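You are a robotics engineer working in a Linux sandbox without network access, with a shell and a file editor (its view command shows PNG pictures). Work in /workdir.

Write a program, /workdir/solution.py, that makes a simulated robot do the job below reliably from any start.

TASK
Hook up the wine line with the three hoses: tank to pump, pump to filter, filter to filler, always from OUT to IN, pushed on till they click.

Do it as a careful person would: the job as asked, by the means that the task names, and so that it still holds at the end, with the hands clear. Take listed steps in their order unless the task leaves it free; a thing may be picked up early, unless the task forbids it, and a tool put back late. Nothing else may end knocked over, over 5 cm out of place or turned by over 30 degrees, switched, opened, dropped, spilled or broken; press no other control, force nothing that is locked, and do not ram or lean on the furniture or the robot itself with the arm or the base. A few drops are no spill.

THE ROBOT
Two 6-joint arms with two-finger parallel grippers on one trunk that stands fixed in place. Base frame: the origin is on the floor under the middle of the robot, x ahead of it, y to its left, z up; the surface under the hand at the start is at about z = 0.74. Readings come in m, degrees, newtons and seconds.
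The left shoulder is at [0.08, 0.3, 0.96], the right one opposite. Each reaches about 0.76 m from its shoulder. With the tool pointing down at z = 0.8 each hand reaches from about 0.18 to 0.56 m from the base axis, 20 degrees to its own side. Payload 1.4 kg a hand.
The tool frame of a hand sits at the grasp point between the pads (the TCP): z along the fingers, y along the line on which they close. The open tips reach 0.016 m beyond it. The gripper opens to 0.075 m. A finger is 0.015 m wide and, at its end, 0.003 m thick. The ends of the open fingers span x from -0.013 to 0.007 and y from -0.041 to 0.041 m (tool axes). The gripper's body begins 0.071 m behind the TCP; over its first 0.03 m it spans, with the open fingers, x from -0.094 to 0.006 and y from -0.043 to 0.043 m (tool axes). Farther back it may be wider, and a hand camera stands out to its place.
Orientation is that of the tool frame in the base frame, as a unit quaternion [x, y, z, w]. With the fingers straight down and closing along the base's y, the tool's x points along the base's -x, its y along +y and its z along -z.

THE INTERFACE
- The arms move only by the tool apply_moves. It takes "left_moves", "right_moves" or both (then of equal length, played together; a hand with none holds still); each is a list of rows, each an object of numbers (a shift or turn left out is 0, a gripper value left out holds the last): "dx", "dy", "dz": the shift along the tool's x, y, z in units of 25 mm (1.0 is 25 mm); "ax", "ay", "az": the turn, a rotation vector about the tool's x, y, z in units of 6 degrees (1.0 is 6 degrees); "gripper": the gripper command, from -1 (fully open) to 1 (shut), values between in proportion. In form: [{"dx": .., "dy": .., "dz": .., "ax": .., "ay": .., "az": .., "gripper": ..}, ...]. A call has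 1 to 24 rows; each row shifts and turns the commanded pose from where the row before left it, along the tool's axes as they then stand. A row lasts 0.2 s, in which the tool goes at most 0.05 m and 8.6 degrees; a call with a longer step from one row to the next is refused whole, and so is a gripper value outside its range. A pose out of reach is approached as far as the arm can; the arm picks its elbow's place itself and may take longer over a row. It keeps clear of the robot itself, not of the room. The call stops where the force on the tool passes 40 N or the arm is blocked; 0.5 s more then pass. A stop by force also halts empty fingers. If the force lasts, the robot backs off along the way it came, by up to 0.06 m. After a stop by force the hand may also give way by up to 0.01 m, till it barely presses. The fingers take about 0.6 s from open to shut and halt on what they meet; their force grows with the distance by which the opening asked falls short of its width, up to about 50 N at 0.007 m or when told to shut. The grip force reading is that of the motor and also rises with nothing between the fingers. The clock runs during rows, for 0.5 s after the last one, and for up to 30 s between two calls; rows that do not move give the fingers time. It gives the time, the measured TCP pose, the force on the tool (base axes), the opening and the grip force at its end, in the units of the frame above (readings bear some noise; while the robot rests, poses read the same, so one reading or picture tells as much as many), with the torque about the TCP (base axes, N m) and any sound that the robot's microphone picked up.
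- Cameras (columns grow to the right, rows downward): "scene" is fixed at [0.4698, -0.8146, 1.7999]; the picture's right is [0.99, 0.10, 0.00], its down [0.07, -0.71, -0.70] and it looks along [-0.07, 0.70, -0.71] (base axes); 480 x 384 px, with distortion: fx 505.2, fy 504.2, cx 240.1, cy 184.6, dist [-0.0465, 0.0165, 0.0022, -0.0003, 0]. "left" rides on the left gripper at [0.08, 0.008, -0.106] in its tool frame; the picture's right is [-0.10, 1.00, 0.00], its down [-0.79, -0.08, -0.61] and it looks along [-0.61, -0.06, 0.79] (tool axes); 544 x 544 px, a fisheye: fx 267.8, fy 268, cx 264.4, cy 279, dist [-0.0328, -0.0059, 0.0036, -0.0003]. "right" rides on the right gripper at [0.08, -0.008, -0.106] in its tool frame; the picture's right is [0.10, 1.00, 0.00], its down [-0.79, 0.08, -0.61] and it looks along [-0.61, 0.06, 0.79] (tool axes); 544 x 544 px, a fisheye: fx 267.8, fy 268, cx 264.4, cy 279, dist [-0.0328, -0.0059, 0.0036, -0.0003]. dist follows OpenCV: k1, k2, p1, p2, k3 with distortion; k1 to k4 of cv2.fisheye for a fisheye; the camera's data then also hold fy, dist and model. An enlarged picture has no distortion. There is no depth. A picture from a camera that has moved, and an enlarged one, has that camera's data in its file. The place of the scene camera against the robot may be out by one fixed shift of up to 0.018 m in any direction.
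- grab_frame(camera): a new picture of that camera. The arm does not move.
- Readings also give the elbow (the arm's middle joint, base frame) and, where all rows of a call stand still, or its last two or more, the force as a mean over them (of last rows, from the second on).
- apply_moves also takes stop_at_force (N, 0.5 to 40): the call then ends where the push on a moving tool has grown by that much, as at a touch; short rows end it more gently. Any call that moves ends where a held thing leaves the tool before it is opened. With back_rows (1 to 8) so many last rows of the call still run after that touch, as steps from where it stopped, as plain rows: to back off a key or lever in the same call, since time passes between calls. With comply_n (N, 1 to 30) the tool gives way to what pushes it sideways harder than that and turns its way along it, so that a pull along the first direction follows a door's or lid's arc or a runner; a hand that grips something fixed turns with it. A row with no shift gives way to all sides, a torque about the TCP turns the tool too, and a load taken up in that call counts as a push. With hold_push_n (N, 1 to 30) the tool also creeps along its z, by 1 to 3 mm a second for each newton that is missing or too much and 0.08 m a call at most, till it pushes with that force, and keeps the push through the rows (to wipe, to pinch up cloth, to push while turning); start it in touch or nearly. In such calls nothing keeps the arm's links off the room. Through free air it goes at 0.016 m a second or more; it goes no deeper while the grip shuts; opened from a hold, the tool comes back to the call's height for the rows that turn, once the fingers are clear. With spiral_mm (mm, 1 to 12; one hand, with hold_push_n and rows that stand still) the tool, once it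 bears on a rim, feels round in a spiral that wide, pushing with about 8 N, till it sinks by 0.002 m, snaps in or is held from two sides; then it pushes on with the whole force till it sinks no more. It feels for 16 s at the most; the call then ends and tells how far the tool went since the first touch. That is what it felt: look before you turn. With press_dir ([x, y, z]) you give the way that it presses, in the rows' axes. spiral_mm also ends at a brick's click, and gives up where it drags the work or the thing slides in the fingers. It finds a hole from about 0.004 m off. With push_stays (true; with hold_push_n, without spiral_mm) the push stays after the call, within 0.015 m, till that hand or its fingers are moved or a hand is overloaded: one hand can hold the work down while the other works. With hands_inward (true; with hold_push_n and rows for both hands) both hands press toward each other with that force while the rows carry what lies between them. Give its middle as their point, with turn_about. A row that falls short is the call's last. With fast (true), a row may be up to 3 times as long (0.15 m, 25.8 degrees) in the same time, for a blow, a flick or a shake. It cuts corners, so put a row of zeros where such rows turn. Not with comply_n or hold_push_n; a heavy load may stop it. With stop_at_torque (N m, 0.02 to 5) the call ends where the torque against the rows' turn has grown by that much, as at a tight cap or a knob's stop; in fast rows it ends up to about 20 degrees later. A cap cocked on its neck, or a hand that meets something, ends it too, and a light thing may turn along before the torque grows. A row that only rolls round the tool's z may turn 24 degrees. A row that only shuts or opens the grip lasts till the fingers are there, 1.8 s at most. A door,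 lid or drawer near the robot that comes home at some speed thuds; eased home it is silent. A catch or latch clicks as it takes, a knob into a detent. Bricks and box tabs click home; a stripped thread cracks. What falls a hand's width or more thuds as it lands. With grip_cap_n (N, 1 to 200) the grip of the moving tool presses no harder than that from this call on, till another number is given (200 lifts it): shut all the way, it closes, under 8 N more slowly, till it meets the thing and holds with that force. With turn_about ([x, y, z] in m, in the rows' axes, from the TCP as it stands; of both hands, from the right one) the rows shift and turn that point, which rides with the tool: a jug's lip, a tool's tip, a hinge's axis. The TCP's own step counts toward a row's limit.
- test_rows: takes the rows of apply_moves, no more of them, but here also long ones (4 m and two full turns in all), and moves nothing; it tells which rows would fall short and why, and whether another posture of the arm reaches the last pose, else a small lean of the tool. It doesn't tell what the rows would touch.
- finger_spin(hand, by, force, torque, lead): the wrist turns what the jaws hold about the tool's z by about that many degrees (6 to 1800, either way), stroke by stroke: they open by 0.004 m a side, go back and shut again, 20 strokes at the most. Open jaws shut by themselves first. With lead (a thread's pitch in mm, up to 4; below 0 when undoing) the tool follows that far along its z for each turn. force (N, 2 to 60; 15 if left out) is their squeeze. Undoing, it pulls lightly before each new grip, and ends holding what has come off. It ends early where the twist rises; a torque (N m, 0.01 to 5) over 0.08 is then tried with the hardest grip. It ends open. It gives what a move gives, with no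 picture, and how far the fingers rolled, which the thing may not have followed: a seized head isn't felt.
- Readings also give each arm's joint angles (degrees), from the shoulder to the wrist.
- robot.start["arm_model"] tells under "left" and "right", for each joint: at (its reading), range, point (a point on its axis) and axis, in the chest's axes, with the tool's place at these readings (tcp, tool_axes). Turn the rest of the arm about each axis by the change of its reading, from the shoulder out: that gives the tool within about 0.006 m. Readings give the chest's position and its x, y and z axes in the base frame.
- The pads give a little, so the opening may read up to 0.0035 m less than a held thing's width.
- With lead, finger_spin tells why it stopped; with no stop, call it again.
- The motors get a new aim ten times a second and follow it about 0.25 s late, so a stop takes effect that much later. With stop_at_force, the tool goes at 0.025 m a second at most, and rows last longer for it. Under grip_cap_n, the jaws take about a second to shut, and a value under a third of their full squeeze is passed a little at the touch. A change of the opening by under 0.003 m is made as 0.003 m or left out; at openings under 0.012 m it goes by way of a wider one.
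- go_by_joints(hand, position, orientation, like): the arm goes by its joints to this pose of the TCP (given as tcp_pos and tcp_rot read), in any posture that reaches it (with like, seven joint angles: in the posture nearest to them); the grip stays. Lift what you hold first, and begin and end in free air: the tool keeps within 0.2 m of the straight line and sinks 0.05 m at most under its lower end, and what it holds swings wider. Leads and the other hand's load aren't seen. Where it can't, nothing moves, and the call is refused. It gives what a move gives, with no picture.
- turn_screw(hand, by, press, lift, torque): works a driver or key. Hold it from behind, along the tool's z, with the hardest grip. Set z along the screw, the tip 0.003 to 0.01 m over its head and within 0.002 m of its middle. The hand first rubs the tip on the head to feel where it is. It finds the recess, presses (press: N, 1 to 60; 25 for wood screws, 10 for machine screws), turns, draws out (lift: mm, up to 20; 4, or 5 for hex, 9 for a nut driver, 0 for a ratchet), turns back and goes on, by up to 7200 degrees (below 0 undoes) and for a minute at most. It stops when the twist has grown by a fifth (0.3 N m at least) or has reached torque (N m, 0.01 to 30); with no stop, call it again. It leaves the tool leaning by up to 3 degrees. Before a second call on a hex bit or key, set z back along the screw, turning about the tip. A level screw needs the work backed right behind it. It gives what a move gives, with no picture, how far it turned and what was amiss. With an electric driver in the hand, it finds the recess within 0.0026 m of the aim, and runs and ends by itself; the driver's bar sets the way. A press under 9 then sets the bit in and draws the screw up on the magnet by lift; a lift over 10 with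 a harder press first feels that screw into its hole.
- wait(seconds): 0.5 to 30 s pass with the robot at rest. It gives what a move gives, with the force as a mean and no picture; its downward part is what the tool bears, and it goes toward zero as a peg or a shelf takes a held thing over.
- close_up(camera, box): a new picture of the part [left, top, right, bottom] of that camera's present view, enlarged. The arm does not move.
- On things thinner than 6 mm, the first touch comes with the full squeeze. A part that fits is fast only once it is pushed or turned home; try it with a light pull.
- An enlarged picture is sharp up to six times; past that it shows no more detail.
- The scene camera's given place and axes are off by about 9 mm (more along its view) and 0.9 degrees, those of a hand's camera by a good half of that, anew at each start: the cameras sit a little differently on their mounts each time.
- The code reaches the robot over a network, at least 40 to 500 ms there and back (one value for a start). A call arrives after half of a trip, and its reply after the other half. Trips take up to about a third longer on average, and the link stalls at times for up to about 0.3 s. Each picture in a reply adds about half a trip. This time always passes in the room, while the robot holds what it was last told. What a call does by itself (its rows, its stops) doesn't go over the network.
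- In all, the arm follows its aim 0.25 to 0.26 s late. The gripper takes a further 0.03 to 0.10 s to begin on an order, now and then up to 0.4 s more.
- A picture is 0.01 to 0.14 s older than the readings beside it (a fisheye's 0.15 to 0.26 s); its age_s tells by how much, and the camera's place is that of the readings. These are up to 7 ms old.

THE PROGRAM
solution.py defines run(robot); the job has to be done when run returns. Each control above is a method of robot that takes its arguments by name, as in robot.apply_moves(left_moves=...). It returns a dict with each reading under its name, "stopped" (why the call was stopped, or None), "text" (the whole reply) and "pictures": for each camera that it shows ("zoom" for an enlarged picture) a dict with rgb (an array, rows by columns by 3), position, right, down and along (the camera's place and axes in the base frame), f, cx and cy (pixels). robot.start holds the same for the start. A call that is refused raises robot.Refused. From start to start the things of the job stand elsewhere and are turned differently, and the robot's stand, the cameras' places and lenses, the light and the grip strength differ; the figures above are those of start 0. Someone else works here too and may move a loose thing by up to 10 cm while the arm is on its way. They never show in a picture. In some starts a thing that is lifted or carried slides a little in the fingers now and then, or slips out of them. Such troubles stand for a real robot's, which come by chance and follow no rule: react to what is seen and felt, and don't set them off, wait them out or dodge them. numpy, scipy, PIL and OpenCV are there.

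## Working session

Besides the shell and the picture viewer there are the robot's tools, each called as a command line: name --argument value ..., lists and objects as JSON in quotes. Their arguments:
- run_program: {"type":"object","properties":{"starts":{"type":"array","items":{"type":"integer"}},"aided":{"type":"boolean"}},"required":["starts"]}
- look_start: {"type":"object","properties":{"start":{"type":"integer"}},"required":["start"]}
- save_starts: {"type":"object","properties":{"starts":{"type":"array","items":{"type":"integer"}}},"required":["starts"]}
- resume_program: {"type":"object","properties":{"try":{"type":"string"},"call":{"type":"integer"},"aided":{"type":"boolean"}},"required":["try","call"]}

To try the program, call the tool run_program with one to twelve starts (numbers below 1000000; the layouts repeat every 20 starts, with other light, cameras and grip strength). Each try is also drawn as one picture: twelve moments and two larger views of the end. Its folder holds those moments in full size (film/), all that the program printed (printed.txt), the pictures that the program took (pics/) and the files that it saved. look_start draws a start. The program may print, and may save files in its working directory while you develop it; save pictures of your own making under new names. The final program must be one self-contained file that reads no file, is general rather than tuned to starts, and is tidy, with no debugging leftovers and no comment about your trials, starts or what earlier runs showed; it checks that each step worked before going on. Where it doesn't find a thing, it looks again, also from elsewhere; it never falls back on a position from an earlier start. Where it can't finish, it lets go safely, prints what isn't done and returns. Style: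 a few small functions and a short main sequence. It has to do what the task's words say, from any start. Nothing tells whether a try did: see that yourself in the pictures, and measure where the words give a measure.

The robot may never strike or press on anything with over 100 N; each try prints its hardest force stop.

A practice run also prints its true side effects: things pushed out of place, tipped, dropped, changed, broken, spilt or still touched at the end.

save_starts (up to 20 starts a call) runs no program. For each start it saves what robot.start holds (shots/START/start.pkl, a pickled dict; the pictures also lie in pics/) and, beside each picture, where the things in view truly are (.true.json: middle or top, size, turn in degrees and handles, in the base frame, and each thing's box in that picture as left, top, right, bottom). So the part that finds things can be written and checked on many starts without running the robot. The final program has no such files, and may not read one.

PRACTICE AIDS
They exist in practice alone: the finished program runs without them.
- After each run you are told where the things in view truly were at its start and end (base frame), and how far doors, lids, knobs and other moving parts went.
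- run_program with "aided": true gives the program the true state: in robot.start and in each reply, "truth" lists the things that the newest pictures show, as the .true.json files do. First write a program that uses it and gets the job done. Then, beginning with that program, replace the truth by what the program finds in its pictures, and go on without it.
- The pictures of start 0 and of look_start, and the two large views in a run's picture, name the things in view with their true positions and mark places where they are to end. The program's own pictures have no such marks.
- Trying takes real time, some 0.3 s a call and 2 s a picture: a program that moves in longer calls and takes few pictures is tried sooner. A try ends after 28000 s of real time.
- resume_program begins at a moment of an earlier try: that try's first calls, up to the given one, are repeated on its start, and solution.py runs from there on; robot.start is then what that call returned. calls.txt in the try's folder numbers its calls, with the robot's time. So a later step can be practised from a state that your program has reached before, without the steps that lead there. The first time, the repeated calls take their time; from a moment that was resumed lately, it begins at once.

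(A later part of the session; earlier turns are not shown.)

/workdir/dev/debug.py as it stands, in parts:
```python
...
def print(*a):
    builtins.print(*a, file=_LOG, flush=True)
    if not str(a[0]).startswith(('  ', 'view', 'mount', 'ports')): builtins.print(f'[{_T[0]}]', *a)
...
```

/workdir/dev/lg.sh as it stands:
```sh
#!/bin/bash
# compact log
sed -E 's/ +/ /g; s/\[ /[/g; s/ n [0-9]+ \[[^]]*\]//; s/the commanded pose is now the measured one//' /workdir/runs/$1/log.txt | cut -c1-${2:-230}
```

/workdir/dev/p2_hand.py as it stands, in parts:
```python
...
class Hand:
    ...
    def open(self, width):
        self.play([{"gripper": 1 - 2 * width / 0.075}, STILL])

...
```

run_program --starts '[59,48,54,42,46,50,52,41,79,40,45,23]'

```text
start 59: the program ran to its end; ended at 1319 s after 760 calls; force stops 0; side effects: none; picture: runs/034_start59/film.png
truly, at the start (base frame, m): wine hose middle [0.264, 0.166, 0.745]; hose coupling middle [0.367, 0.261, 0.749], turned -85.0 degrees; hose coupling middle [0.382, 0.091, 0.749], turned -85.0 degrees; wine hose middle [0.312, -0.1, 0.746]; hose coupling middle [0.435, -0.021, 0.749], turned -91.0 degrees; hose coupling middle [0.41, -0.188, 0.751], turned -89.0 degrees; wine hose middle [0.297, -0.258, 0.748]; hose coupling middle [0.429, -0.234, 0.749], turned -121.0 degrees; hose coupling middle [0.358, -0.39, 0.749], turned -122.0 degrees
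truly, at the end (base frame, m): wine hose middle [0.385, 0.152, 0.765]; hose coupling middle [0.485, 0.27, 0.79], turned -90.0 degrees; hose coupling middle [0.485, 0.032, 0.79], turned -91.0 degrees; wine hose middle [0.382, -0.012, 0.766]; hose coupling middle [0.485, 0.098, 0.79], turned -90.0 degrees; hose coupling middle [0.485, -0.122, 0.79], turned -90.0 degrees; wine hose middle [0.377, -0.273, 0.766]; hose coupling middle [0.485, -0.188, 0.79], turned -89.0 degrees; hose coupling middle [0.485, -0.36, 0.79], turned -90.0 degrees
[588.9] FILTER IN: the fingers do not get round the coupling
[825.7] Checking the line again: the hose on FILTER IN was not the one from PUMP OUT
[1315.2] The line is hooked up.
[1318.5] real 1826

start 48: the program ran to its end; ended at 1065 s after 680 calls; force stops 0; side effects: none; picture: runs/034_start48/film.png
truly, at the start (base frame, m): wine hose middle [0.258, 0.138, 0.745]; hose coupling middle [0.358, 0.235, 0.749], turned -83.0 degrees; hose coupling middle [0.379, 0.066, 0.749], turned -83.0 degrees; wine hose middle [0.317, -0.01, 0.745]; hose coupling middle [0.463, 0.017, 0.749], turned -122.0 degrees; hose coupling middle [0.374, -0.128, 0.749], turned -122.0 degrees; wine hose middle [0.311, -0.367, 0.745]; hose coupling middle [0.354, -0.234, 0.749], turned -55.0 degrees; hose coupling middle [0.452, -0.373, 0.749], turned -55.0 degrees
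truly, at the end (base frame, m): wine hose middle [0.384, 0.101, 0.769]; hose coupling middle [0.485, 0.22, 0.79], turned -90.0 degrees; hose coupling middle [0.485, -0.018, 0.79], turned -90.0 degrees; wine hose middle [0.383, -0.071, 0.765]; hose coupling middle [0.485, 0.048, 0.79], turned -90.0 degrees; hose coupling middle [0.485, -0.172, 0.79], turned -90.0 degrees; wine hose middle [0.377, -0.323, 0.766]; hose coupling middle [0.485, -0.238, 0.79], turned -90.0 degrees; hose coupling middle [0.485, -0.41, 0.79], turned -90.0 degrees
[145.7] TANK OUT: the coupling has slid too far in the fingers
[187.4] TANK OUT: the left hand was stopped: stopped in row 5 (left hand): the held thing left the tool; the commanded pose is now the measured one
[413.6] PUMP IN: the fingers do not get round the coupling
[1062.2] The line is hooked up.
[1064.5] real 1633

start 54: the program ran to its end; ended at 1136 s after 661 calls; force stops 2, the hardest at 56 N; side effects: none; picture: runs/034_start54/film.png
truly, at the start (base frame, m): wine hose middle [0.42, 0.328, 0.745]; hose coupling middle [0.554, 0.367, 0.749], turned -111.0 degrees; hose coupling middle [0.493, 0.208, 0.749], turned -111.0 degrees; wine hose middle [0.375, 0.009, 0.745]; hose coupling middle [0.515, 0.013, 0.749], turned -126.0 degrees; hose coupling middle [0.416, -0.125, 0.749], turned -126.0 degrees; wine hose middle [0.276, -0.295, 0.743]; hose coupling middle [0.378, -0.2, 0.749], turned -84.0 degrees; hose coupling middle [0.396, -0.367, 0.749], turned -84.0 degrees
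truly, at the end (base frame, m): wine hose middle [0.438, 0.134, 0.768]; hose coupling middle [0.535, 0.27, 0.79], turned -90.0 degrees; hose coupling middle [0.535, 0.032, 0.79], turned -90.0 degrees; wine hose middle [0.447, -0.231, 0.768]; hose coupling middle [0.535, -0.188, 0.79], turned -90.0 degrees; hose coupling middle [0.535, -0.36, 0.79], turned -90.0 degrees; wine hose middle [0.435, -0.033, 0.774]; hose coupling middle [0.535, 0.098, 0.79], turned -89.0 degrees; hose coupling middle [0.535, -0.122, 0.79], turned -89.0 degrees
[674.1] FILTER OUT: the coupling is not where it was
[775.3] FILTER OUT: the right hand was stopped: stopped in row 8 (right hand): the force on the tool passed its limit at 56 N (the readings are from after the stop); the commanded pose is now the measured one
[1132.1] The line is hooked up.
[1135.6] real 1632

start 42: the program ran to its end; ended at 4234 s after 3249 calls; force stops 1, the hardest at 40 N; side effects: none; picture: runs/034_start42/film.png
truly, at the start (base frame, m): wine hose middle [0.316, 0.308, 0.747]; hose coupling middle [0.39, 0.426, 0.749], turned -68.0 degrees; hose coupling middle [0.45, 0.27, 0.75], turned -70.0 degrees; wine hose middle [0.369, 0.186, 0.745]; hose coupling middle [0.508, 0.197, 0.749], turned -123.0 degrees; hose coupling middle [0.416, 0.054, 0.749], turned -122.0 degrees; wine hose middle [0.341, -0.097, 0.745]; hose coupling middle [0.481, -0.086, 0.749], turned -123.0 degrees; hose coupling middle [0.389, -0.229, 0.749], turned -123.0 degrees
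truly, at the end (base frame, m): wine hose middle [0.435, 0.301, 0.765]; hose coupling middle [0.535, 0.42, 0.79], turned -90.0 degrees; hose coupling middle [0.535, 0.182, 0.79], turned -90.0 degrees; wine hose middle [0.427, 0.134, 0.754]; hose coupling middle [0.542, 0.196, 0.758], turned -121.0 degrees; hose coupling middle [0.489, -0.005, 0.749], turned -125.0 degrees; wine hose middle [0.432, 0.138, 0.767]; hose coupling middle [0.535, 0.248, 0.79], turned -90.0 degrees; hose coupling middle [0.535, 0.028, 0.79], turned -89.0 degrees
9] FILTER OUT: no coupling for it in sight
[2167.1] Checking the line again: FILTER OUT could not be hooked up
[2239.1] FILTER OUT: no coupling for it in sight
[2285.5] FILTER OUT: no coupling for it in sight
[2336.2] FILTER OUT: no coupling for it in sight
[2384.4] FILTER OUT: no coupling for it in sight
[2432.9] FILTER OUT: no coupling for it in sight
[2479.8] FILTER OUT: no coupling for it in sight
[2526.1] FILTER OUT: no coupling for it in sight
[2572.3] FILTER OUT: no coupling for it in sight
[2580.5] Checking the line again: FILTER OUT could not be hooked up
[2649.2] FILTER OUT: no coupling for it in sight
[2697.0] FILTER OUT: no coupling for it in sight
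[2747.2] FILTER OUT: no coupling for it in sight
[2794.9] FILTER OUT: no coupling for it in sight
[2844.5] FILTER OUT: no coupling for it in sight
[2893.8] FILTER OUT: no coupling for it in sight
[2940.4] FILTER OUT: no coupling for it in sight
[2989.7] FILTER OUT: no coupling for it in sight
[2997.6] Checking the line again: FILTER OUT could not be hooked up
[3066.4] FILTER OUT: no coupling for it in sight
[3112.8] FILTER OUT: no coupling for it in sight
[3158.3] FILTER OUT: no coupling for it in sight
[3204.1] FILTER OUT: no coupling for it in sight
[3250.6] FILTER OUT: no coupling for it in sight
[3299.0] FILTER OUT: no coupling for it in sight
[3352.4] FILTER OUT: no coupling for it in sight
[3405.3] FILTER OUT: no coupling for it in sight
[3414.2] Checking the line again: FILTER OUT could not be hooked up
[3484.9] FILTER OUT: no coupling for it in sight
[3532.4] FILTER OUT: no coupling for it in sight
[3579.3] FILTER OUT: no coupling for it in sight
[3627.7] FILTER OUT: no coupling for it in sight
[3673.8] FILTER OUT: no coupling for it in sight
[3721.0] FILTER OUT: no coupling for it in sight
[3769.3] FILTER OUT: no coupling for it in sight
[3819.3] FILTER OUT: no coupling for it in sight
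[3827.3] Checking the line again: FILTER OUT could not be hooked up
[3896.6] FILTER OUT: no coupling for it in sight
[3943.4] FILTER OUT: no coupling for it in sight
[3990.5] FILTER OUT: no coupling for it in sight
[4038.7] FILTER OUT: no coupling for it in sight
[4085.2] FILTER OUT: no coupling for it in sight
[4130.8] FILTER OUT: no coupling for it in sight
[4176.0] FILTER OUT: no coupling for it in sight
[4221.2] FILTER OUT: no coupling for it in sight
[4229.2] Checking the line again: FILTER OUT could not be hooked up
[4229.2] The line is not hooked up: not sure of FILTER OUT, FILLER IN
[4233.5] real 5181

start 46: the program ran to its end; ended at 876 s after 498 calls; force stops 0; side effects: none; picture: runs/034_start46/film.png
truly, at the start (base frame, m): wine hose middle [0.284, 0.198, 0.744]; hose coupling middle [0.392, 0.286, 0.749], turned -88.0 degrees; hose coupling middle [0.398, 0.117, 0.749], turned -88.0 degrees; wine hose middle [0.346, 0.102, 0.747]; hose coupling middle [0.487, 0.125, 0.749], turned -117.0 degrees; hose coupling middle [0.402, -0.024, 0.749], turned -117.0 degrees; wine hose middle [0.429, -0.181, 0.745]; hose coupling middle [0.497, -0.058, 0.749], turned -66.0 degrees; hose coupling middle [0.565, -0.214, 0.749], turned -66.0 degrees
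truly, at the end (base frame, m): wine hose middle [0.435, 0.201, 0.765]; hose coupling middle [0.535, 0.32, 0.79], turned -89.0 degrees; hose coupling middle [0.535, 0.082, 0.79], turned -91.0 degrees; wine hose middle [0.432, 0.039, 0.766]; hose coupling middle [0.535, 0.148, 0.79], turned -90.0 degrees; hose coupling middle [0.535, -0.072, 0.79], turned -90.0 degrees; wine hose middle [0.427, -0.223, 0.766]; hose coupling middle [0.535, -0.138, 0.79], turned -90.0 degrees; hose coupling middle [0.535, -0.31, 0.79], turned -90.0 degrees
[872.5] The line is hooked up.
[876.3] real 1299

start 50: the program ran to its end; ended at 877 s after 517 calls; force stops 0; side effects: none; picture: runs/034_start50/film.png
truly, at the start (base frame, m): wine hose middle [0.376, 0.166, 0.745]; hose coupling middle [0.455, 0.282, 0.749], turned -71.0 degrees; hose coupling middle [0.509, 0.121, 0.749], turned -71.0 degrees; wine hose middle [0.272, -0.073, 0.745]; hose coupling middle [0.349, 0.042, 0.749], turned -71.0 degrees; hose coupling middle [0.407, -0.118, 0.749], turned -71.0 degrees; wine hose middle [0.248, -0.237, 0.744]; hose coupling middle [0.371, -0.167, 0.749], turned -95.0 degrees; hose coupling middle [0.347, -0.334, 0.749], turned -98.0 degrees
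truly, at the end (base frame, m): wine hose middle [0.39, 0.103, 0.771]; hose coupling middle [0.485, 0.22, 0.79], turned -90.0 degrees; hose coupling middle [0.485, -0.018, 0.79], turned -90.0 degrees; wine hose middle [0.382, -0.062, 0.766]; hose coupling middle [0.485, 0.048, 0.79], turned -90.0 degrees; hose coupling middle [0.485, -0.172, 0.79], turned -90.0 degrees; wine hose middle [0.377, -0.323, 0.766]; hose coupling middle [0.485, -0.238, 0.79], turned -90.0 degrees; hose coupling middle [0.485, -0.41, 0.79], turned -90.0 degrees
[874.2] The line is hooked up.
[876.9] real 1322

start 52: the program ran to its end; ended at 794 s after 518 calls; force stops 0; side effects: none; picture: runs/034_start52/film.png
truly, at the start (base frame, m): wine hose middle [0.353, 0.333, 0.745]; hose coupling middle [0.45, 0.434, 0.749], turned -81.0 degrees; hose coupling middle [0.477, 0.267, 0.749], turned -81.0 degrees; wine hose middle [0.36, 0.048, 0.745]; hose coupling middle [0.498, 0.067, 0.749], turned -119.0 degrees; hose coupling middle [0.415, -0.081, 0.749], turned -119.0 degrees; wine hose middle [0.291, -0.203, 0.745]; hose coupling middle [0.418, -0.145, 0.749], turned -103.0 degrees; hose coupling middle [0.381, -0.311, 0.749], turned -103.0 degrees
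truly, at the end (base frame, m): wine hose middle [0.385, 0.251, 0.765]; hose coupling middle [0.485, 0.37, 0.79], turned -90.0 degrees; hose coupling middle [0.485, 0.132, 0.79], turned -90.0 degrees; wine hose middle [0.382, 0.089, 0.767]; hose coupling middle [0.485, 0.198, 0.79], turned -90.0 degrees; hose coupling middle [0.485, -0.022, 0.79], turned -89.0 degrees; wine hose middle [0.377, -0.174, 0.766]; hose coupling middle [0.485, -0.088, 0.79], turned -90.0 degrees; hose coupling middle [0.485, -0.26, 0.79], turned -89.0 degrees
[471.8] FILTER IN: the coupling is not where it was
[790.6] The line is hooked up.
[793.6] real 1227

start 41: the program ran to its end; ended at 982 s after 529 calls; force stops 0; side effects: none; picture: runs/034_start41/film.png
truly, at the start (base frame, m): wine hose middle [0.315, 0.252, 0.745]; hose coupling middle [0.433, 0.326, 0.749], turned -95.0 degrees; hose coupling middle [0.418, 0.157, 0.749], turned -95.0 degrees; wine hose middle [0.257, -0.017, 0.744]; hose coupling middle [0.319, 0.109, 0.749], turned -64.0 degrees; hose coupling middle [0.395, -0.043, 0.749], turned -64.0 degrees; wine hose middle [0.236, -0.248, 0.744]; hose coupling middle [0.355, -0.176, 0.749], turned -96.0 degrees; hose coupling middle [0.338, -0.344, 0.749], turned -96.0 degrees
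truly, at the end (base frame, m): wine hose middle [0.385, 0.147, 0.77]; hose coupling middle [0.485, 0.27, 0.79], turned -90.0 degrees; hose coupling middle [0.485, 0.032, 0.79], turned -90.0 degrees; wine hose middle [0.382, -0.012, 0.765]; hose coupling middle [0.485, 0.098, 0.79], turned -90.0 degrees; hose coupling middle [0.485, -0.122, 0.79], turned -90.0 degrees; wine hose middle [0.377, -0.273, 0.766]; hose coupling middle [0.485, -0.188, 0.79], turned -90.0 degrees; hose coupling middle [0.485, -0.36, 0.79], turned -90.0 degrees
[105.0] TANK OUT: the left hand was stopped: stopped in row 5 (left hand): the held thing left the tool; the commanded pose is now the measured one
[978.3] The line is hooked up.
[982.1] real 1413

start 79: the program ran to its end; ended at 862 s after 573 calls; force stops 0; side effects: none; picture: runs/034_start79/film.png
truly, at the start (base frame, m): wine hose middle [0.264, 0.166, 0.745]; hose coupling middle [0.367, 0.261, 0.749], turned -85.0 degrees; hose coupling middle [0.382, 0.091, 0.749], turned -85.0 degrees; wine hose middle [0.312, -0.1, 0.746]; hose coupling middle [0.435, -0.021, 0.749], turned -91.0 degrees; hose coupling middle [0.41, -0.188, 0.751], turned -89.0 degrees; wine hose middle [0.297, -0.258, 0.748]; hose coupling middle [0.429, -0.234, 0.749], turned -121.0 degrees; hose coupling middle [0.358, -0.39, 0.749], turned -122.0 degrees
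truly, at the end (base frame, m): wine hose middle [0.385, 0.152, 0.765]; hose coupling middle [0.485, 0.27, 0.79], turned -90.0 degrees; hose coupling middle [0.485, 0.032, 0.79], turned -90.0 degrees; wine hose middle [0.382, -0.012, 0.766]; hose coupling middle [0.485, 0.098, 0.79], turned -90.0 degrees; hose coupling middle [0.485, -0.122, 0.79], turned -90.0 degrees; wine hose middle [0.377, -0.273, 0.766]; hose coupling middle [0.485, -0.188, 0.79], turned -90.0 degrees; hose coupling middle [0.485, -0.36, 0.79], turned -90.0 degrees
[436.9] FILTER IN: the fingers do not get round the coupling
[859.0] The line is hooked up.
[861.6] real 1386

start 40: the program ran to its end; ended at 742 s after 467 calls; force stops 0; side effects: none; picture: runs/034_start40/film.png
truly, at the start (base frame, m): wine hose middle [0.351, 0.334, 0.746]; hose coupling middle [0.465, 0.394, 0.749], turned -94.0 degrees; hose coupling middle [0.455, 0.225, 0.749], turned -94.0 degrees; wine hose middle [0.302, 0.107, 0.745]; hose coupling middle [0.371, 0.229, 0.749], turned -67.0 degrees; hose coupling middle [0.439, 0.072, 0.749], turned -67.0 degrees; wine hose middle [0.262, -0.163, 0.745]; hose coupling middle [0.37, -0.073, 0.749], turned -87.0 degrees; hose coupling middle [0.377, -0.243, 0.749], turned -87.0 degrees
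truly, at the end (base frame, m): wine hose middle [0.386, 0.313, 0.767]; hose coupling middle [0.485, 0.42, 0.79], turned -90.0 degrees; hose coupling middle [0.485, 0.182, 0.79], turned -90.0 degrees; wine hose middle [0.381, 0.142, 0.769]; hose coupling middle [0.485, 0.248, 0.79], turned -90.0 degrees; hose coupling middle [0.485, 0.028, 0.79], turned -91.0 degrees; wine hose middle [0.377, -0.123, 0.766]; hose coupling middle [0.485, -0.038, 0.79], turned -89.0 degrees; hose coupling middle [0.485, -0.21, 0.79], turned -90.0 degrees
[738.4] The line is hooked up.
[742.0] real 1166

start 45: the program ran to its end; ended at 943 s after 586 calls; force stops 0; side effects: none; picture: runs/034_start45/film.png
truly, at the start (base frame, m): wine hose middle [0.361, 0.178, 0.745]; hose coupling middle [0.425, 0.299, 0.749], turned -63.0 degrees; hose coupling middle [0.501, 0.147, 0.749], turned -63.0 degrees; wine hose middle [0.328, -0.023, 0.745]; hose coupling middle [0.389, 0.093, 0.749], turned -60.0 degrees; hose coupling middle [0.474, -0.055, 0.749], turned -60.0 degrees; wine hose middle [0.261, -0.213, 0.745]; hose coupling middle [0.345, -0.101, 0.749], turned -74.0 degrees; hose coupling middle [0.392, -0.265, 0.749], turned -74.0 degrees
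truly, at the end (base frame, m): wine hose middle [0.384, 0.155, 0.768]; hose coupling middle [0.485, 0.27, 0.79], turned -90.0 degrees; hose coupling middle [0.485, 0.032, 0.79], turned -90.0 degrees; wine hose middle [0.383, 0.0, 0.765]; hose coupling middle [0.485, 0.098, 0.79], turned -90.0 degrees; hose coupling middle [0.485, -0.122, 0.79], turned -89.0 degrees; wine hose middle [0.377, -0.274, 0.765]; hose coupling middle [0.485, -0.188, 0.79], turned -90.0 degrees; hose coupling middle [0.485, -0.36, 0.79], turned -90.0 degrees
[641.4] FILTER OUT: the right hand was stopped: stopped in row 5 (right hand): the held thing left the tool; the commanded pose is now the measured one
[680.9] FILTER OUT: the right hand was stopped: stopped in row 4 (right hand): the held thing left the tool; the commanded pose is now the measured one
[939.5] The line is hooked up.
[942.5] real 1423

start 23: the program ran to its end; ended at 655 s after 465 calls; force stops 0; side effects: none; picture: runs/034_start23/film.png
truly, at the start (base frame, m): wine hose middle [0.328, 0.254, 0.745]; hose coupling middle [0.432, 0.348, 0.749], turned -85.0 degrees; hose coupling middle [0.446, 0.178, 0.749], turned -85.0 degrees; wine hose middle [0.304, -0.057, 0.745]; hose coupling middle [0.342, 0.077, 0.749], turned -53.0 degrees; hose coupling middle [0.444, -0.059, 0.749], turned -53.0 degrees; wine hose middle [0.33, -0.358, 0.745]; hose coupling middle [0.38, -0.227, 0.749], turned -58.0 degrees; hose coupling middle [0.469, -0.372, 0.749], turned -58.0 degrees
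truly, at the end (base frame, m): wine hose middle [0.385, 0.202, 0.765]; hose coupling middle [0.485, 0.32, 0.79], turned -90.0 degrees; hose coupling middle [0.485, 0.082, 0.79], turned -91.0 degrees; wine hose middle [0.382, 0.039, 0.767]; hose coupling middle [0.485, 0.148, 0.79], turned -90.0 degrees; hose coupling middle [0.485, -0.072, 0.79], turned -90.0 degrees; wine hose middle [0.377, -0.224, 0.766]; hose coupling middle [0.485, -0.138, 0.79], turned -90.0 degrees; hose coupling middle [0.485, -0.31, 0.79], turned -90.0 degrees
[652.0] The line is hooked up.
[654.8] real 1036
```

```bash
cd /workdir; dev/lg.sh 034_start42 220 | grep "^view\|joined\|end for\|way_out\|feel\|^[A-Z]\|pop\|!.*stopped=s" | head -60; ls runs/034_start42 | head -20
```

```text
view t=66.0 [(0, [426, 50], -32, 1, 7, 20), (1, [518, 194], -32, 0, 6, 25), (2, [460, 268], 20, 3, 7, 21), (3, [400, 426], 20, 2, 6, 26), (4, [492, -94], -32, 5, 7, 330), (5, [400, -238], -32, 4, 7, 241)]
 end for TANK OUT [417.9 432.5] 20 hindrance 0.3 room 61
 feel t=96.8 True off by [-0.6 -1.8 2.1] F [-1.8 -1.4 3. ]
view t=157.2 [(0, [464, 248], 0, 5, 7, 18), (1, [422, 52], -32, 2, 6, 17), (2, [514, 196], -32, 1, 6, 27), (3, [488, -90], -32, 4, 7, 330), (4, [398, -234], -36, 3, 7, 199), (5, [581, 428], 0, 0, 7, 28)]
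 end for PUMP IN [483. 248.] 0 hindrance 1.7 room 64
 way_out grip [-131.9 20. 0. ] at [351.1 268. ] -54 end 0 tilt -8 shift [-10. 30. 0.]
 feel t=182.9 True off by [0.6 0.3 9.5] F [2.6 -1. 1.8]
 feel t=190.4 False off by [-0.5 -3. -0.4] F [3.7 -0.9 -1.8]
view t=204.1 [(0, [444, 246], -24, 5, 8, 24), (1, [422, 52], -32, 2, 8, 24), (2, [514, 196], -28, 1, 8, 61), (3, [488, -90], -36, 4, 7, 333), (4, [396, -232], -32, 3, 7, 201), (5, [580, 435], 0, 0, 8, 57)]
 end for PUMP IN [461.4 238.3] -24 hindrance 0.0 room 71
 feel t=232.0 False off by [0.3 -0.2 -0.9] F [-1. 0.5 2. ]
view t=292.6 [(0, [422, 20], -68, None, 28, 39), (1, [492, -94], -32, 2, 6, 330), (2, [396, -236], -32, 1, 6, 78), (3, [579, 433], 0, 4, 6, 27), (4, [574, 167], 0, 3, 6, 42)]
 joined True 6
view t=310.2 [(0, [420, 26], -68, None, 338, 756), (1, [490, -88], -32, 2, 7, 289), (2, [398, -232], -32, 1, 6, 78)]
 end for PUMP OUT [506.1 -98.1] -32 hindrance 0.2 room 20
 feel t=335.1 True off by [0. -0.8 1.2] F [-1.2 1.2 1.2]
view t=399.3 [(0, [380, -50], -68, 2, 4, 212), (1, [420, 26], -68, None, 37, 337), (2, [575, 265], 0, 0, 4, 36)]
 end for FILTER IN [387.1 -67.6] -68 hindrance 0.5 room 114
 feel t=423.2 False off by [4.1 36.5 58.5] F [-2.7 -4.3 0.7]
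FILTER IN: the fingers do not get round the coupling
view t=438.5 [(0, [420, 26], -68, None, 35, 337), (1, [380, -50], -68, 2, 4, 212), (2, [574, 271], 0, 1, 5, 35)]
 end for FILTER IN [387.1 -67.6] -68 hindrance 0.4 room 114
 feel t=462.8 False off by [1.8 36.3 62.7] F [-0.5 -2.1 0.5]
FILTER IN: the fingers do not get round the coupling
view t=478.2 [(0, [380, -50], -68, 2, 4, 212), (1, [420, 26], -68, None, 35, 337), (2, [575, 269], 0, 0, 4, 35)]
 end for FILTER IN [387.1 -67.6] -68 hindrance 0.3 room 114
 way_out grip [0. 0. 0.] at [387.1 -67.6] -68 end 0 tilt -8 shift [10. -30. 0.]
 feel t=501.2 True off by [0.6 1.2 4.6] F [1.4 -0.6 1.8]
 feel t=507.9 False off by [1.8 -0.1 1.1] F [1.9 1. -0.9]
view t=525.9 [(0, [390, -70], -76, 2, 3, 169), (1, [420, 26], -68, None, 37, 337), (2, [574, 271], 0, 0, 4, 37)]
 end for FILTER IN [394.6 -88.4] -76 hindrance 0.1 room 102
 feel t=551.3 False off by [9. 45.2 64.2] F [-0.7 -1.4 0.6]
FILTER IN: the fingers do not get round the coupling
view t=566.6 [(0, [390, -70], -76, 2, 3, 168), (1, [420, 26], -68, None, 38, 337), (2, [575, 269], 0, 0, 4, 37)]
 end for FILTER IN [394.6 -88.4] -76 hindrance 0.1 room 102
 feel t=591.2 False off by [9.5 44.3 65.9] F [1.7 1.5 1.1]
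FILTER IN: the fingers do not get round the coupling
view t=606.5 [(0, [390, -72], -76, 2, 4, 163), (1, [420, 26], -68, None, 38, 336), (2, [575, 264], 0, 0, 5, 38)]
 end for FILTER IN [394.6 -90.4] -76 hindrance 0.4 room 102
 feel t=630.3 False off by [8.8 43.3 65. ] F [0.3 2.9 0.7]
FILTER IN: the fingers do not get round the coupling
view t=645.8 [(0, [390, -70], -76, 2, 3, 172), (1, [420, 26], -68, None, 37, 338), (2, [575, 270], 0, 0, 4, 37)]
 end for FILTER IN [394.6 -88.4] -76 hindrance 0.1 room 102
 way_out grip [0. 0. 0.] at [394.6 -88.4] -76 end 0 tilt -8 shift [10. -50. 0.]
 feel t=669.0 False off by [0.7 0.1 3.1] F [-1.4 -1.3 7.5]
 feel t=670.4 True off by [0.2 1.1 25.5] F [-3. -3.1 2. ]
 feel t=678.1 False off by [2.1 0.2 1.9] F [2. 1. -1.2]
view t=696.0 [(0, [420, 26], -68, None, 34, 338), (1, [444, -40], -52, 2, 5, 197), (2, [574, 269], 0, 1, 4, 28)]
 end for FILTER IN [455.7 -55. ] -52 hindrance 0.8 room 55
 feel t=726.2 False off by [2.1 0.1 0.9] F [0.2 0.1 1.2]
view t=783.3 [(0, [422, 24], -64, None, 37, 329), (1, [574, 264], 0, 2, 5, 37), (2, [577, 16], 0, 1, 6, 206)]
 joined True 5
view t=803.2 [(0, [422, 16], -68, None, 334)]
view t=809.9 [(0, [422, 16], -68, None, 337)]
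view t=817.8 [(0, [422, 16], -68, None, 333)]
view t=828.5 [(0, [420, 26], -68, None, 336)]
view t=839.8 [(0, [422, 18], -68, None, 335)]
FILTER OUT: no coupling for it in sight
view t=852.7 [(0, [422, 16], -68, 1, 39, 335), (1, [566, 196], 264, 0, 29, 334)]
 end for FILTER OUT [564. 177.1] -96 hindrance 41.3 room -118
calls.txt
film
film.png
fits0.png
fits1.png
fits2.png
fits3.png
fits4.png
log.txt
maps.png
pics
printed.txt
solution.py
view0.pkl
view1.pkl
view10.pkl
view100.pkl
view101.pkl
view102.pkl
view103.pkl
```

```bash
cd /workdir; python3 -c "
from PIL import Image
im=Image.open('runs/034_start42/maps.png'); print(im.size)
im.crop((0,0,im.size[0],min(im.size[1],187*5))).save('/tmp/m42.png')"
```

```text
(1524, 14960)
```

View /tmp/m42.png

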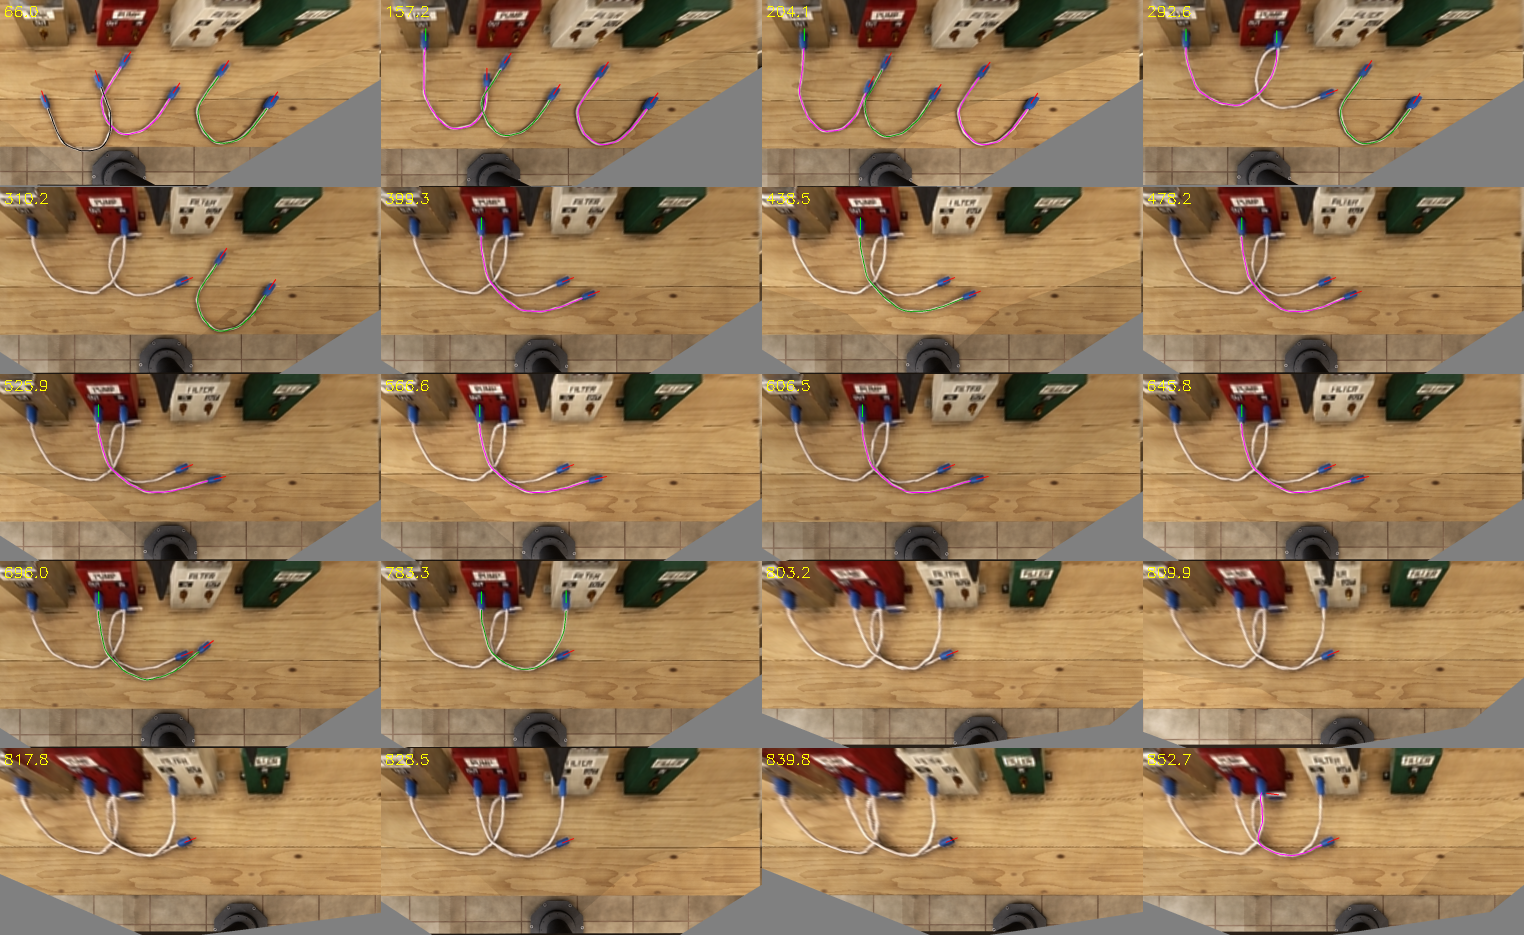

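```bash
cd /workdir; ls runs/034_start42/film; grep -n "" runs/034_start42/calls.txt | awk 'NR>100 && NR<215' | cut -c1-150 | grep -i "close_up" | tail -30; ls runs/034_start42/pics | head -100 | tr '\n' ' '
```

```text
00_0s.png
01_88s.png
02_193s.png
03_376s.png
04_727s.png
05_1001s.png
06_1535s.png
07_2099s.png
08_2717s.png
09_3176s.png
10_3710s.png
11_4234s.png
120:120 220.4 s close_up
123:123 224.2 s close_up
125:125 226.5 s close_up
127:127 228.3 s close_up
134:134 240.0 s close_up
136:136 242.3 s close_up
138:138 244.3 s close_up
143:143 252.3 s close_up
165:165 287.8 s close_up
166:166 288.6 s close_up
169:169 292.7 s close_up
170:170 293.4 s close_up
171:171 294.1 s close_up
172:172 294.3 s close_up
173:173 294.5 s close_up
176:176 305.4 s close_up
177:177 306.1 s close_up
180:180 310.4 s close_up
181:181 311.2 s close_up
182:182 311.9 s close_up
183:183 312.1 s close_up
184:184 312.3 s close_up
187:187 322.0 s close_up
190:190 327.2 s close_up
192:192 329.6 s close_up
194:194 331.4 s close_up
201:201 345.7 s close_up
203:203 347.9 s close_up
205:205 349.8 s close_up
210:210 357.9 s close_up
000_left.json 000_left.png 000_right.json 000_right.png 000_scene.json 000_scene.png 003_zoom.json 003_zoom.png 007_zoom.json 007_zoom.png 010_zoom.json 010_zoom.png 014_zoom.json 014_zoom.png 019_zoom.json 019_zoom.png 020_zoom.json 020_zoom.png 026_zoom.json 026_zoom.png 027_zoom.json 027_zoom.png 033_zoom.json 033_zoom.png 034_zoom.json 034_zoom.png 039_zoom.json 039_zoom.png 040_zoom.json 040_zoom.png 044_zoom.json 044_zoom.png 045_zoom.json 045_zoom.png 046_zoom.json 046_zoom.png 047_zoom.json 047_zoom.png 048_zoom.json 048_zoom.png 052_zoom.json 052_zoom.png 056_zoom.json 056_zoom.png 058_zoom.json 058_zoom.png 060_zoom.json 060_zoom.png 069_zoom.json 069_zoom.png 071_zoom.json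 071_zoom.png 074_zoom.json 074_zoom.png 080_zoom.json 080_zoom.png 1002_zoom.json 1002_zoom.png 1003_zoom.json 1003_zoom.png 1004_zoom.json 1004_zoom.png 1005_zoom.json 1005_zoom.png 1006_zoom.json 1006_zoom.png 1010_zoom.json 1010_zoom.png 1011_zoom.json 1011_zoom.png 1012_zoom.json 1012_zoom.png 1013_zoom.json 1013_zoom.png 1014_zoom.json 1014_zoom.png 1018_zoom.json 1018_zoom.png 1019_zoom.json 1019_zoom.png 1020_zoom.json 1020_zoom.png 1021_zoom.json 1021_zoom.png 1022_zoom.json 1022_zoom.png 1026_zoom.json 1026_zoom.png 1027_zoom.json 1027_zoom.png 1028_zoom.json 1028_zoom.png 1029_zoom.json 1029_zoom.png 102_zoom.json 102_zoom.png 1030_zoom.json 1030_zoom.png 1034_zoom.json 1034_zoom.png 
```

View /workdir/runs/034_start42/film.png

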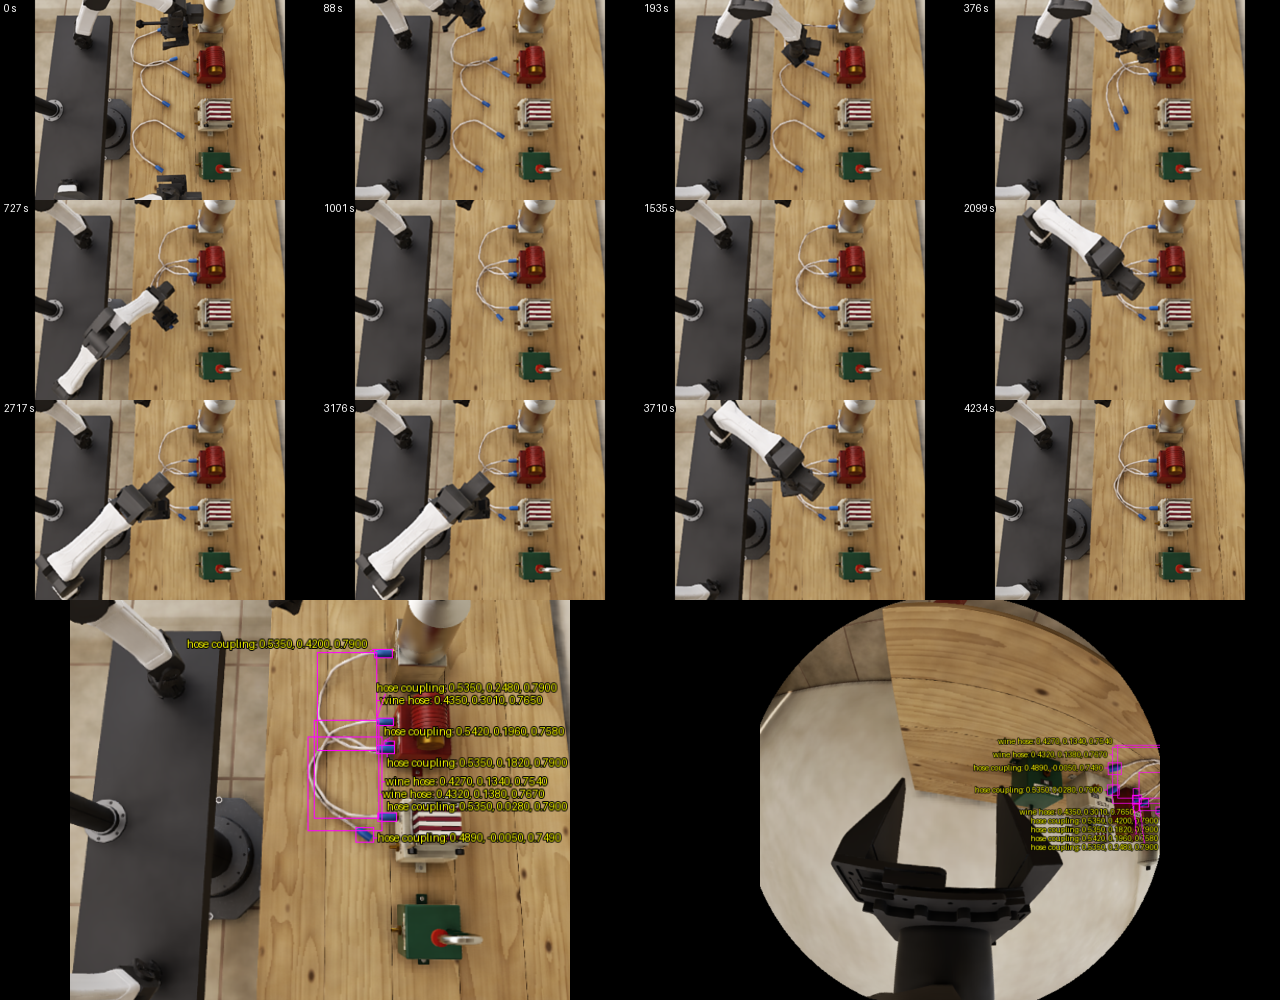

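```bash
cd /workdir; dev/lg.sh 034_start42 220 | awk '/t=399.3/,/t=438.5/' | grep -v "fronts"; echo ......; dev/lg.sh 034_start42 200 | awk '/t=852.7/,0' | grep "end for\|way_out\|feel\|pop\|!.*stopped=s\|drift\|width\|^FILTER OUT: [^n]" | head -40
```

```text
view t=399.3 [(0, [380, -50], -68, 2, 4, 212), (1, [420, 26], -68, None, 37, 337), (2, [575, 265], 0, 0, 4, 36)]
 end for FILTER IN [387.1 -67.6] -68 hindrance 0.5 room 114
 reach far as the arm can: row 9 (row 9: joint 6 at its end (1 is at the shoulder); short by 0.005 m and 3.0 degrees)
 coupling t=418.0 [389.7 -91.3 757.6] [-2. -2.9 -70.2] moved [2.6 -23.7 8.7] 0.91
 reach far as the arm can: row 1 (row 1: joint 6 at its end (1 is at the shoulder); short by 0.02 m and 6.0 degrees)
 coupling t=419.8 [390.8 -91.5 757.9] [-2.1 -2.9 -70.3] moved [1.1 -0.2 0.3] 0.91
 reach far as the arm can: row 1 (row 1: joint 6 at its end (1 is at the shoulder); short by 0.024 m and 6.0 degrees)
 coupling t=421.3 [390.3 -91.7 757.1] [-2.1 -3. -70.3] moved [-0.5 -0.2 -0.7] 0.89
 reach far as the arm can: row 3 (row 3: joint 6 at its end (1 is at the shoulder); short by 0.004 m and 1.0 degrees)
 feel t=423.2 False off by [4.1 36.5 58.5] F [-2.7 -4.3 0.7]
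 reach far as the arm can: row 2 (row 2: joint 6 at its end (1 is at the shoulder); short by 0.008 m and 1.0 degrees)
FILTER IN: the fingers do not get round the coupling
 coupling t=433.9 [572.8 29.2 785. ] [3. 3.2 -5.3] moved [12.9 4. -7.2] 0.0
 occupant t=433.9 FILTER IN short inf share 0.00
view t=438.5 [(0, [420, 26], -68, None, 35, 337), (1, [380, -50], -68, 2, 4, 212), (2, [574, 271], 0, 1, 5, 35)]
......
 end for FILTER OUT [564. 177.1] -96 hindrance 41.3 room -118
 way_out grip [-25.4 -153.9 0. ] at [413.7 218.5] 65 end 1 tilt -8 shift [-130. -30. 0.]
 drift [-19. -5. 0.]
 feel t=874.0 True off by [2.4 -1.1 6.8] F [-0.3 0.2 3.9]
 width 0.0063
 feel t=880.5 True off by [129.9 18.1 6.3] F [-0.2 0.8 -0.5]
FILTER OUT: the hose is caught
 end for FILTER OUT [552.1 161.9] -108 hindrance 43.9 room -128
 way_out grip [-7.4 -149.1 0. ] at [412.6 215.1] 63 end 1 tilt -8 shift [-110. -80. 0.]
 drift [-18. -3. 0.]
 feel t=918.6 True off by [3.1 -3.5 5.9] F [-1.1 1.1 1.7]
 width 0.0063
 feel t=924.8 True off by [116.3 57. 1.8] F [-2.4 0.6 -0.1]
FILTER OUT: the hose is caught
 end for FILTER OUT [556.1 165.9] -108 hindrance 45.8 room -132
 way_out grip [2.9 -150. 0. ] at [412.5 209.5] 63 end 1 tilt -8 shift [-130. -40. 0.]
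 drift [-16. 1. 0.]
 feel t=969.9 True off by [0.8 0.6 7.8] F [2. 0.9 2.7]
 width 0.0061
 feel t=976.3 True off by [130.3 28.2 1.6] F [0.1 0.3 0. ]
FILTER OUT: the hose is caught
 end for FILTER OUT [578.1 183.9] -32 hindrance 34.3 room -97
 way_out grip [-155.3 -64.9 0. ] at [412. 211.2] 64 end 1 tilt -8 shift [-130. 30. 0.]
 drift [-18. -3. 0.]
 feel t=1013.4 True off by [2.4 -2.2 6.1] F [5.3 0. 0.3]
 width 0.0061
 feel t=1019.6 True off by [125.9 -18.2 5.3] F [-0.3 0.4 0.6]
FILTER OUT: the hose is caught
 feel t=1230.0 False off by [0.7 0.2 0.9] F [-2.7 0.5 1.1]
 width 0.0168
 ! t=1255.3 left stopped=stopped in row 5 (left hand): the force on the tool passed its limit at 40 N (the readings are from after the stop);  heard=None F=[1.0, -2.2, 0.2]
 end for FILTER OUT [551.3 189.9] -132 hindrance 62.2 room -184
 way_out grip [183. -25.4 0. ] at [409.9 70.9] -58 end 1 tilt -8 shift [-130. -60. 0.]
 drift [4. -7. 0.]
 feel t=1681.4 True off by [0.5 -0.4 10.6] F [4.7 -4.3 0.6]
 width 0.006
 feel t=1686.7 True off by [127.7 43.6 0.2] F [-3.6 4.4 0.1]
FILTER OUT: the hose is caught
```

```bash
cd /workdir; dev/lg.sh 034_start54 220 | awk '/joined/{n++} n>=2' | grep -v "fronts" | head -70
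```

```text
 joined True 8
 coupling t=593.9 [556.1 -196.7 784.9] [-1.5 5.7 -0.2] moved [3.3 -5.2 0.4] 0.0
 occupant t=593.9 FILTER OUT short inf share 0.00
view t=599.3 [(0, [372, -82], -32, 1, 17, 281), (1, [450, 62], -44, 0, 16, 344)]
 end for FILTER OUT [463.7 48.8] -44 hindrance 1.8 room 12
 way_out grip [-159.5 -54.6 0. ] at [311. 120.3] 27 end 1 tilt -8 shift [0. -40. 0.]
 drift [-10. 6. 0.]
 feel t=622.9 True off by [-1.3 -1. 8.9] F [2.2 -0.9 1.1]
 width 0.0059
 feel t=631.5 False off by [2.8 0.6 2.3] F [-2.6 2.2 1.5]
 coupling t=644.0 [554.2 -198.7 787.7] [-1.5 4.4 -0.2] moved [1.4 -5.3 3.3] 0.0
 occupant t=644.0 FILTER OUT short inf share 0.00
view t=649.5 [(0, [376, -86], -12, 1, 15, 170), (1, [458, 58], -20, 0, 15, 339)]
 end for FILTER OUT [475.9 51.5] -20 hindrance 0.9 room 19
 coupling t=666.2 [472.3 47.9 751.7] [0.5 2.6 -19. ] moved [-3.6 -3.6 2.8] 0.53
 coupling t=666.2 [472.1 47.9 751.8] [0.5 2.6 -19. ] moved [-3.7 -3.6 2.9] 0.55
 coupling t=670.1 [476.9 47.6 749.7] [1.2 6.5 -17.3] moved [4.8 -0.3 -2.1] 0.0
FILTER OUT: the coupling is not where it was
 coupling t=678.3 [566.1 -196.2 776.2] [-1.4 1.4 0.5] moved [13.4 -4.1 -8.2] 0.0
 occupant t=678.3 FILTER OUT short inf share 0.00
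view t=683.5 [(0, [376, -84], -8, 1, 16, 143), (1, [458, 58], -16, 0, 16, 341)]
 end for FILTER OUT [476.3 52.8] -16 hindrance 1.6 room 22
 way_out grip [-157.8 -3.3 0. ] at [323.6 93.1] 24 end 1 tilt -8 shift [0. -50. 0.]
 drift [-10. 6. 0.]
 feel t=704.9 True off by [-0.4 -1.5 9.3] F [5.3 -0.7 1.5]
 width 0.0056
 feel t=713.6 False off by [2.8 0.5 2.9] F [-2. 3.1 0.3]
 coupling t=726.9 [556.9 -198.1 784.2] [-1.4 5.7 -0.1] moved [3.8 -5. -0.6] 0.0
 occupant t=726.9 FILTER OUT short inf share 0.00
view t=732.3 [(0, [388, -100], 0, 1, 11, 96), (1, [460, 48], -4, 0, 11, 338)]
 end for FILTER OUT [479. 46.7] -4 hindrance 1.5 room 26
 coupling t=749.7 [472.9 40. 749.8] [0. 0.8 -7.7] moved [-6. -6.7 0.9] 0.86
 coupling t=752.5 [474.3 40. 749.9] [0. 0.7 -7.8] moved [1.3 0. 0.1] 0.84
 coupling t=754.5 [475.3 40.6 749.7] [-0. 0.2 -7.6] moved [1. 0.6 -0.2] 0.64
 feel t=760.2 False off by [0.4 -1.8 1.3] F [0.4 -0.9 2.7]
 width 0.0166
 ! t=767.6 right stopped=stopped in row 8 (right hand): the force on the tool passed its limit at 56 N (the readings are from after the stop);  heard=None F=[-1.0, 6.4, -4.7]
FILTER OUT: the right hand was stopped: stopped in row 8 (right hand): the force on the tool passed its limit at 56 N (the readings are from after the stop); 
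 coupling t=778.8 [557.3 -197.7 784.6] [-1.4 6.3 -0. ] moved [4. -5. -0.6] 0.0
 occupant t=778.8 FILTER OUT short inf share 0.00
view t=784.2 [(0, [390, -100], 0, 1, 13, 60), (1, [446, 0], -24, 0, 12, 191)]
 end for FILTER OUT [463.4 -7.7] -24 hindrance 0.3 room 28
 coupling t=800.1 [457.6 -13.9 751.4] [-0. -0.1 -27.2] moved [-5.7 -6.2 2.5] 0.94
 coupling t=802.8 [458.3 -12.9 751.1] [-0.1 -0.2 -27.1] moved [0.7 1. -0.3] 0.92
 coupling t=804.9 [458.9 -13. 751. ] [-0.2 -0.5 -27.2] moved [0.6 -0.1 -0.1] 0.85
 feel t=809.1 False off by [0.1 -0.7 -0.8] F [-1.3 0. 4.1]
 width 0.017
 dock t=818.0 mouth [-56.4 -1.3 0.5] rot [0.1 0.3 -0.6] held [23.7 0. 7.5] [0.1 0.4 -0.3] 0.65 F [-3.4 -0.4 1.2]
 dock t=820.5 mouth [-32.7 0.9 3.1] rot [0.2 -0.7 0.3] held [23.7 -0. 7.4] [0.1 0.5 -0.4] 0.61 F [-3.5 -1. -0.4]
 dock t=822.8 mouth [-25.7 0.1 1.3] rot [0. -0.2 0.1] held [24.4 0.2 7.3] [0.1 0.3 -0.3] 0.67 F [-3.7 -0.6 1.2]
 dock t=831.7 mouth [-14.2 0.4 -0.1] rot [0.2 -0.9 0. ] held [25.2 0.1 7.3] [0.1 0.1 -0.3] 0.69 F [-2.2 0.8 -1.2]
 ! t=851.3 right stopped=None heard=snap F=[-19.0, 0.9, 1.2]
 push FILTER OUT clicked=True [[-4,0,1],[-6,1,-1],[-2,1,-1],[-10,0,-1],[-12,-2,-4],[-10,1,-4],[-12,0,-3],[-16,-1,0],[-15,2,0],[-18,-2,1],[-14,4,4],[-21,-2,2],[-23,0,2],[-19,1,1],[-23,0,2],[-30,-1,3],[-6,0,3]]
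 coupling t=865.4 [553.2 -193.3 785. ] [-1.5 1.8 0.2] moved [-0. 0.1 0.1] 0.85
 occupant t=865.4 FILTER OUT short -0.1 share 0.85
 coupling t=870.2 [547.6 -360.6 788.1] [-1. 0.1 0.3] moved [-3.5 -0.1 4.7] 0.0
 occupant t=870.2 FILLER IN short inf share 0.00
view t=875.5 [(0, [312, -226], -72, 1, 11, 338), (1, [578, -186], 0, 0, 11, 447)]
 end for FILLER IN [317.9 -244.1] -72 hindrance 0.0 room 57
 reach r as the arm can: row 11 (row 11: joint 6 at its end (1 is at the shoulder); short by 0.005 m and 2.0 degrees)
 coupling t=889.8 [312.4 -247.6 752.2] [-0.7 -1. -68.7] moved [-5.5 -3.5 3.3] 0.93
 coupling t=892.2 [313.8 -247.1 751.8] [-1. -1.4 -68.4] moved [1.3 0.4 -0.4] 0.88
 coupling t=894.0 [313.8 -246.6 752.2] [-0.6 -0.9 -68.6] moved [0.1 0.5 0.3] 0.85
 feel t=898.1 False off by [1.7 -0.2 -0. ] F [-0.9 0.2 1.8]
 width 0.0169
 dock t=907.7 mouth [-58.7 0.9 -2.2] rot [0.1 0.6 -0.5] held [23.4 -0.1 6.6] [-0.1 0. -0.5] 0.78 F [-3.4 0.6 1.5]
 dock t=909.9 mouth [-32.7 -0.3 2.9] rot [-0.1 -0.6 -0. ] held [23.1 0. 6.9] [-0.1 -0.1 -0.5] 0.77 F [-3.6 0.3 0.1]
 dock t=911.9 mouth [-27. 0.1 0.9] rot [0. -0.1 0.1] held [23.3 0.1 6.7] [-0.1 -0.1 -0.4] 0.77 F [-3.9 0.9 1.8]
 dock t=920.3 mouth [-15.4 -0. 0. ] rot [-0. -0.5 0.2] held [23.5 0.1 6.5] [-0.1 -0.1 -0.4] 0.78 F [-7.4 -0.7 -0.6]
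 ! t=939.5 right stopped=None heard=snap F=[-21.3, -0.8, -0.3]
```

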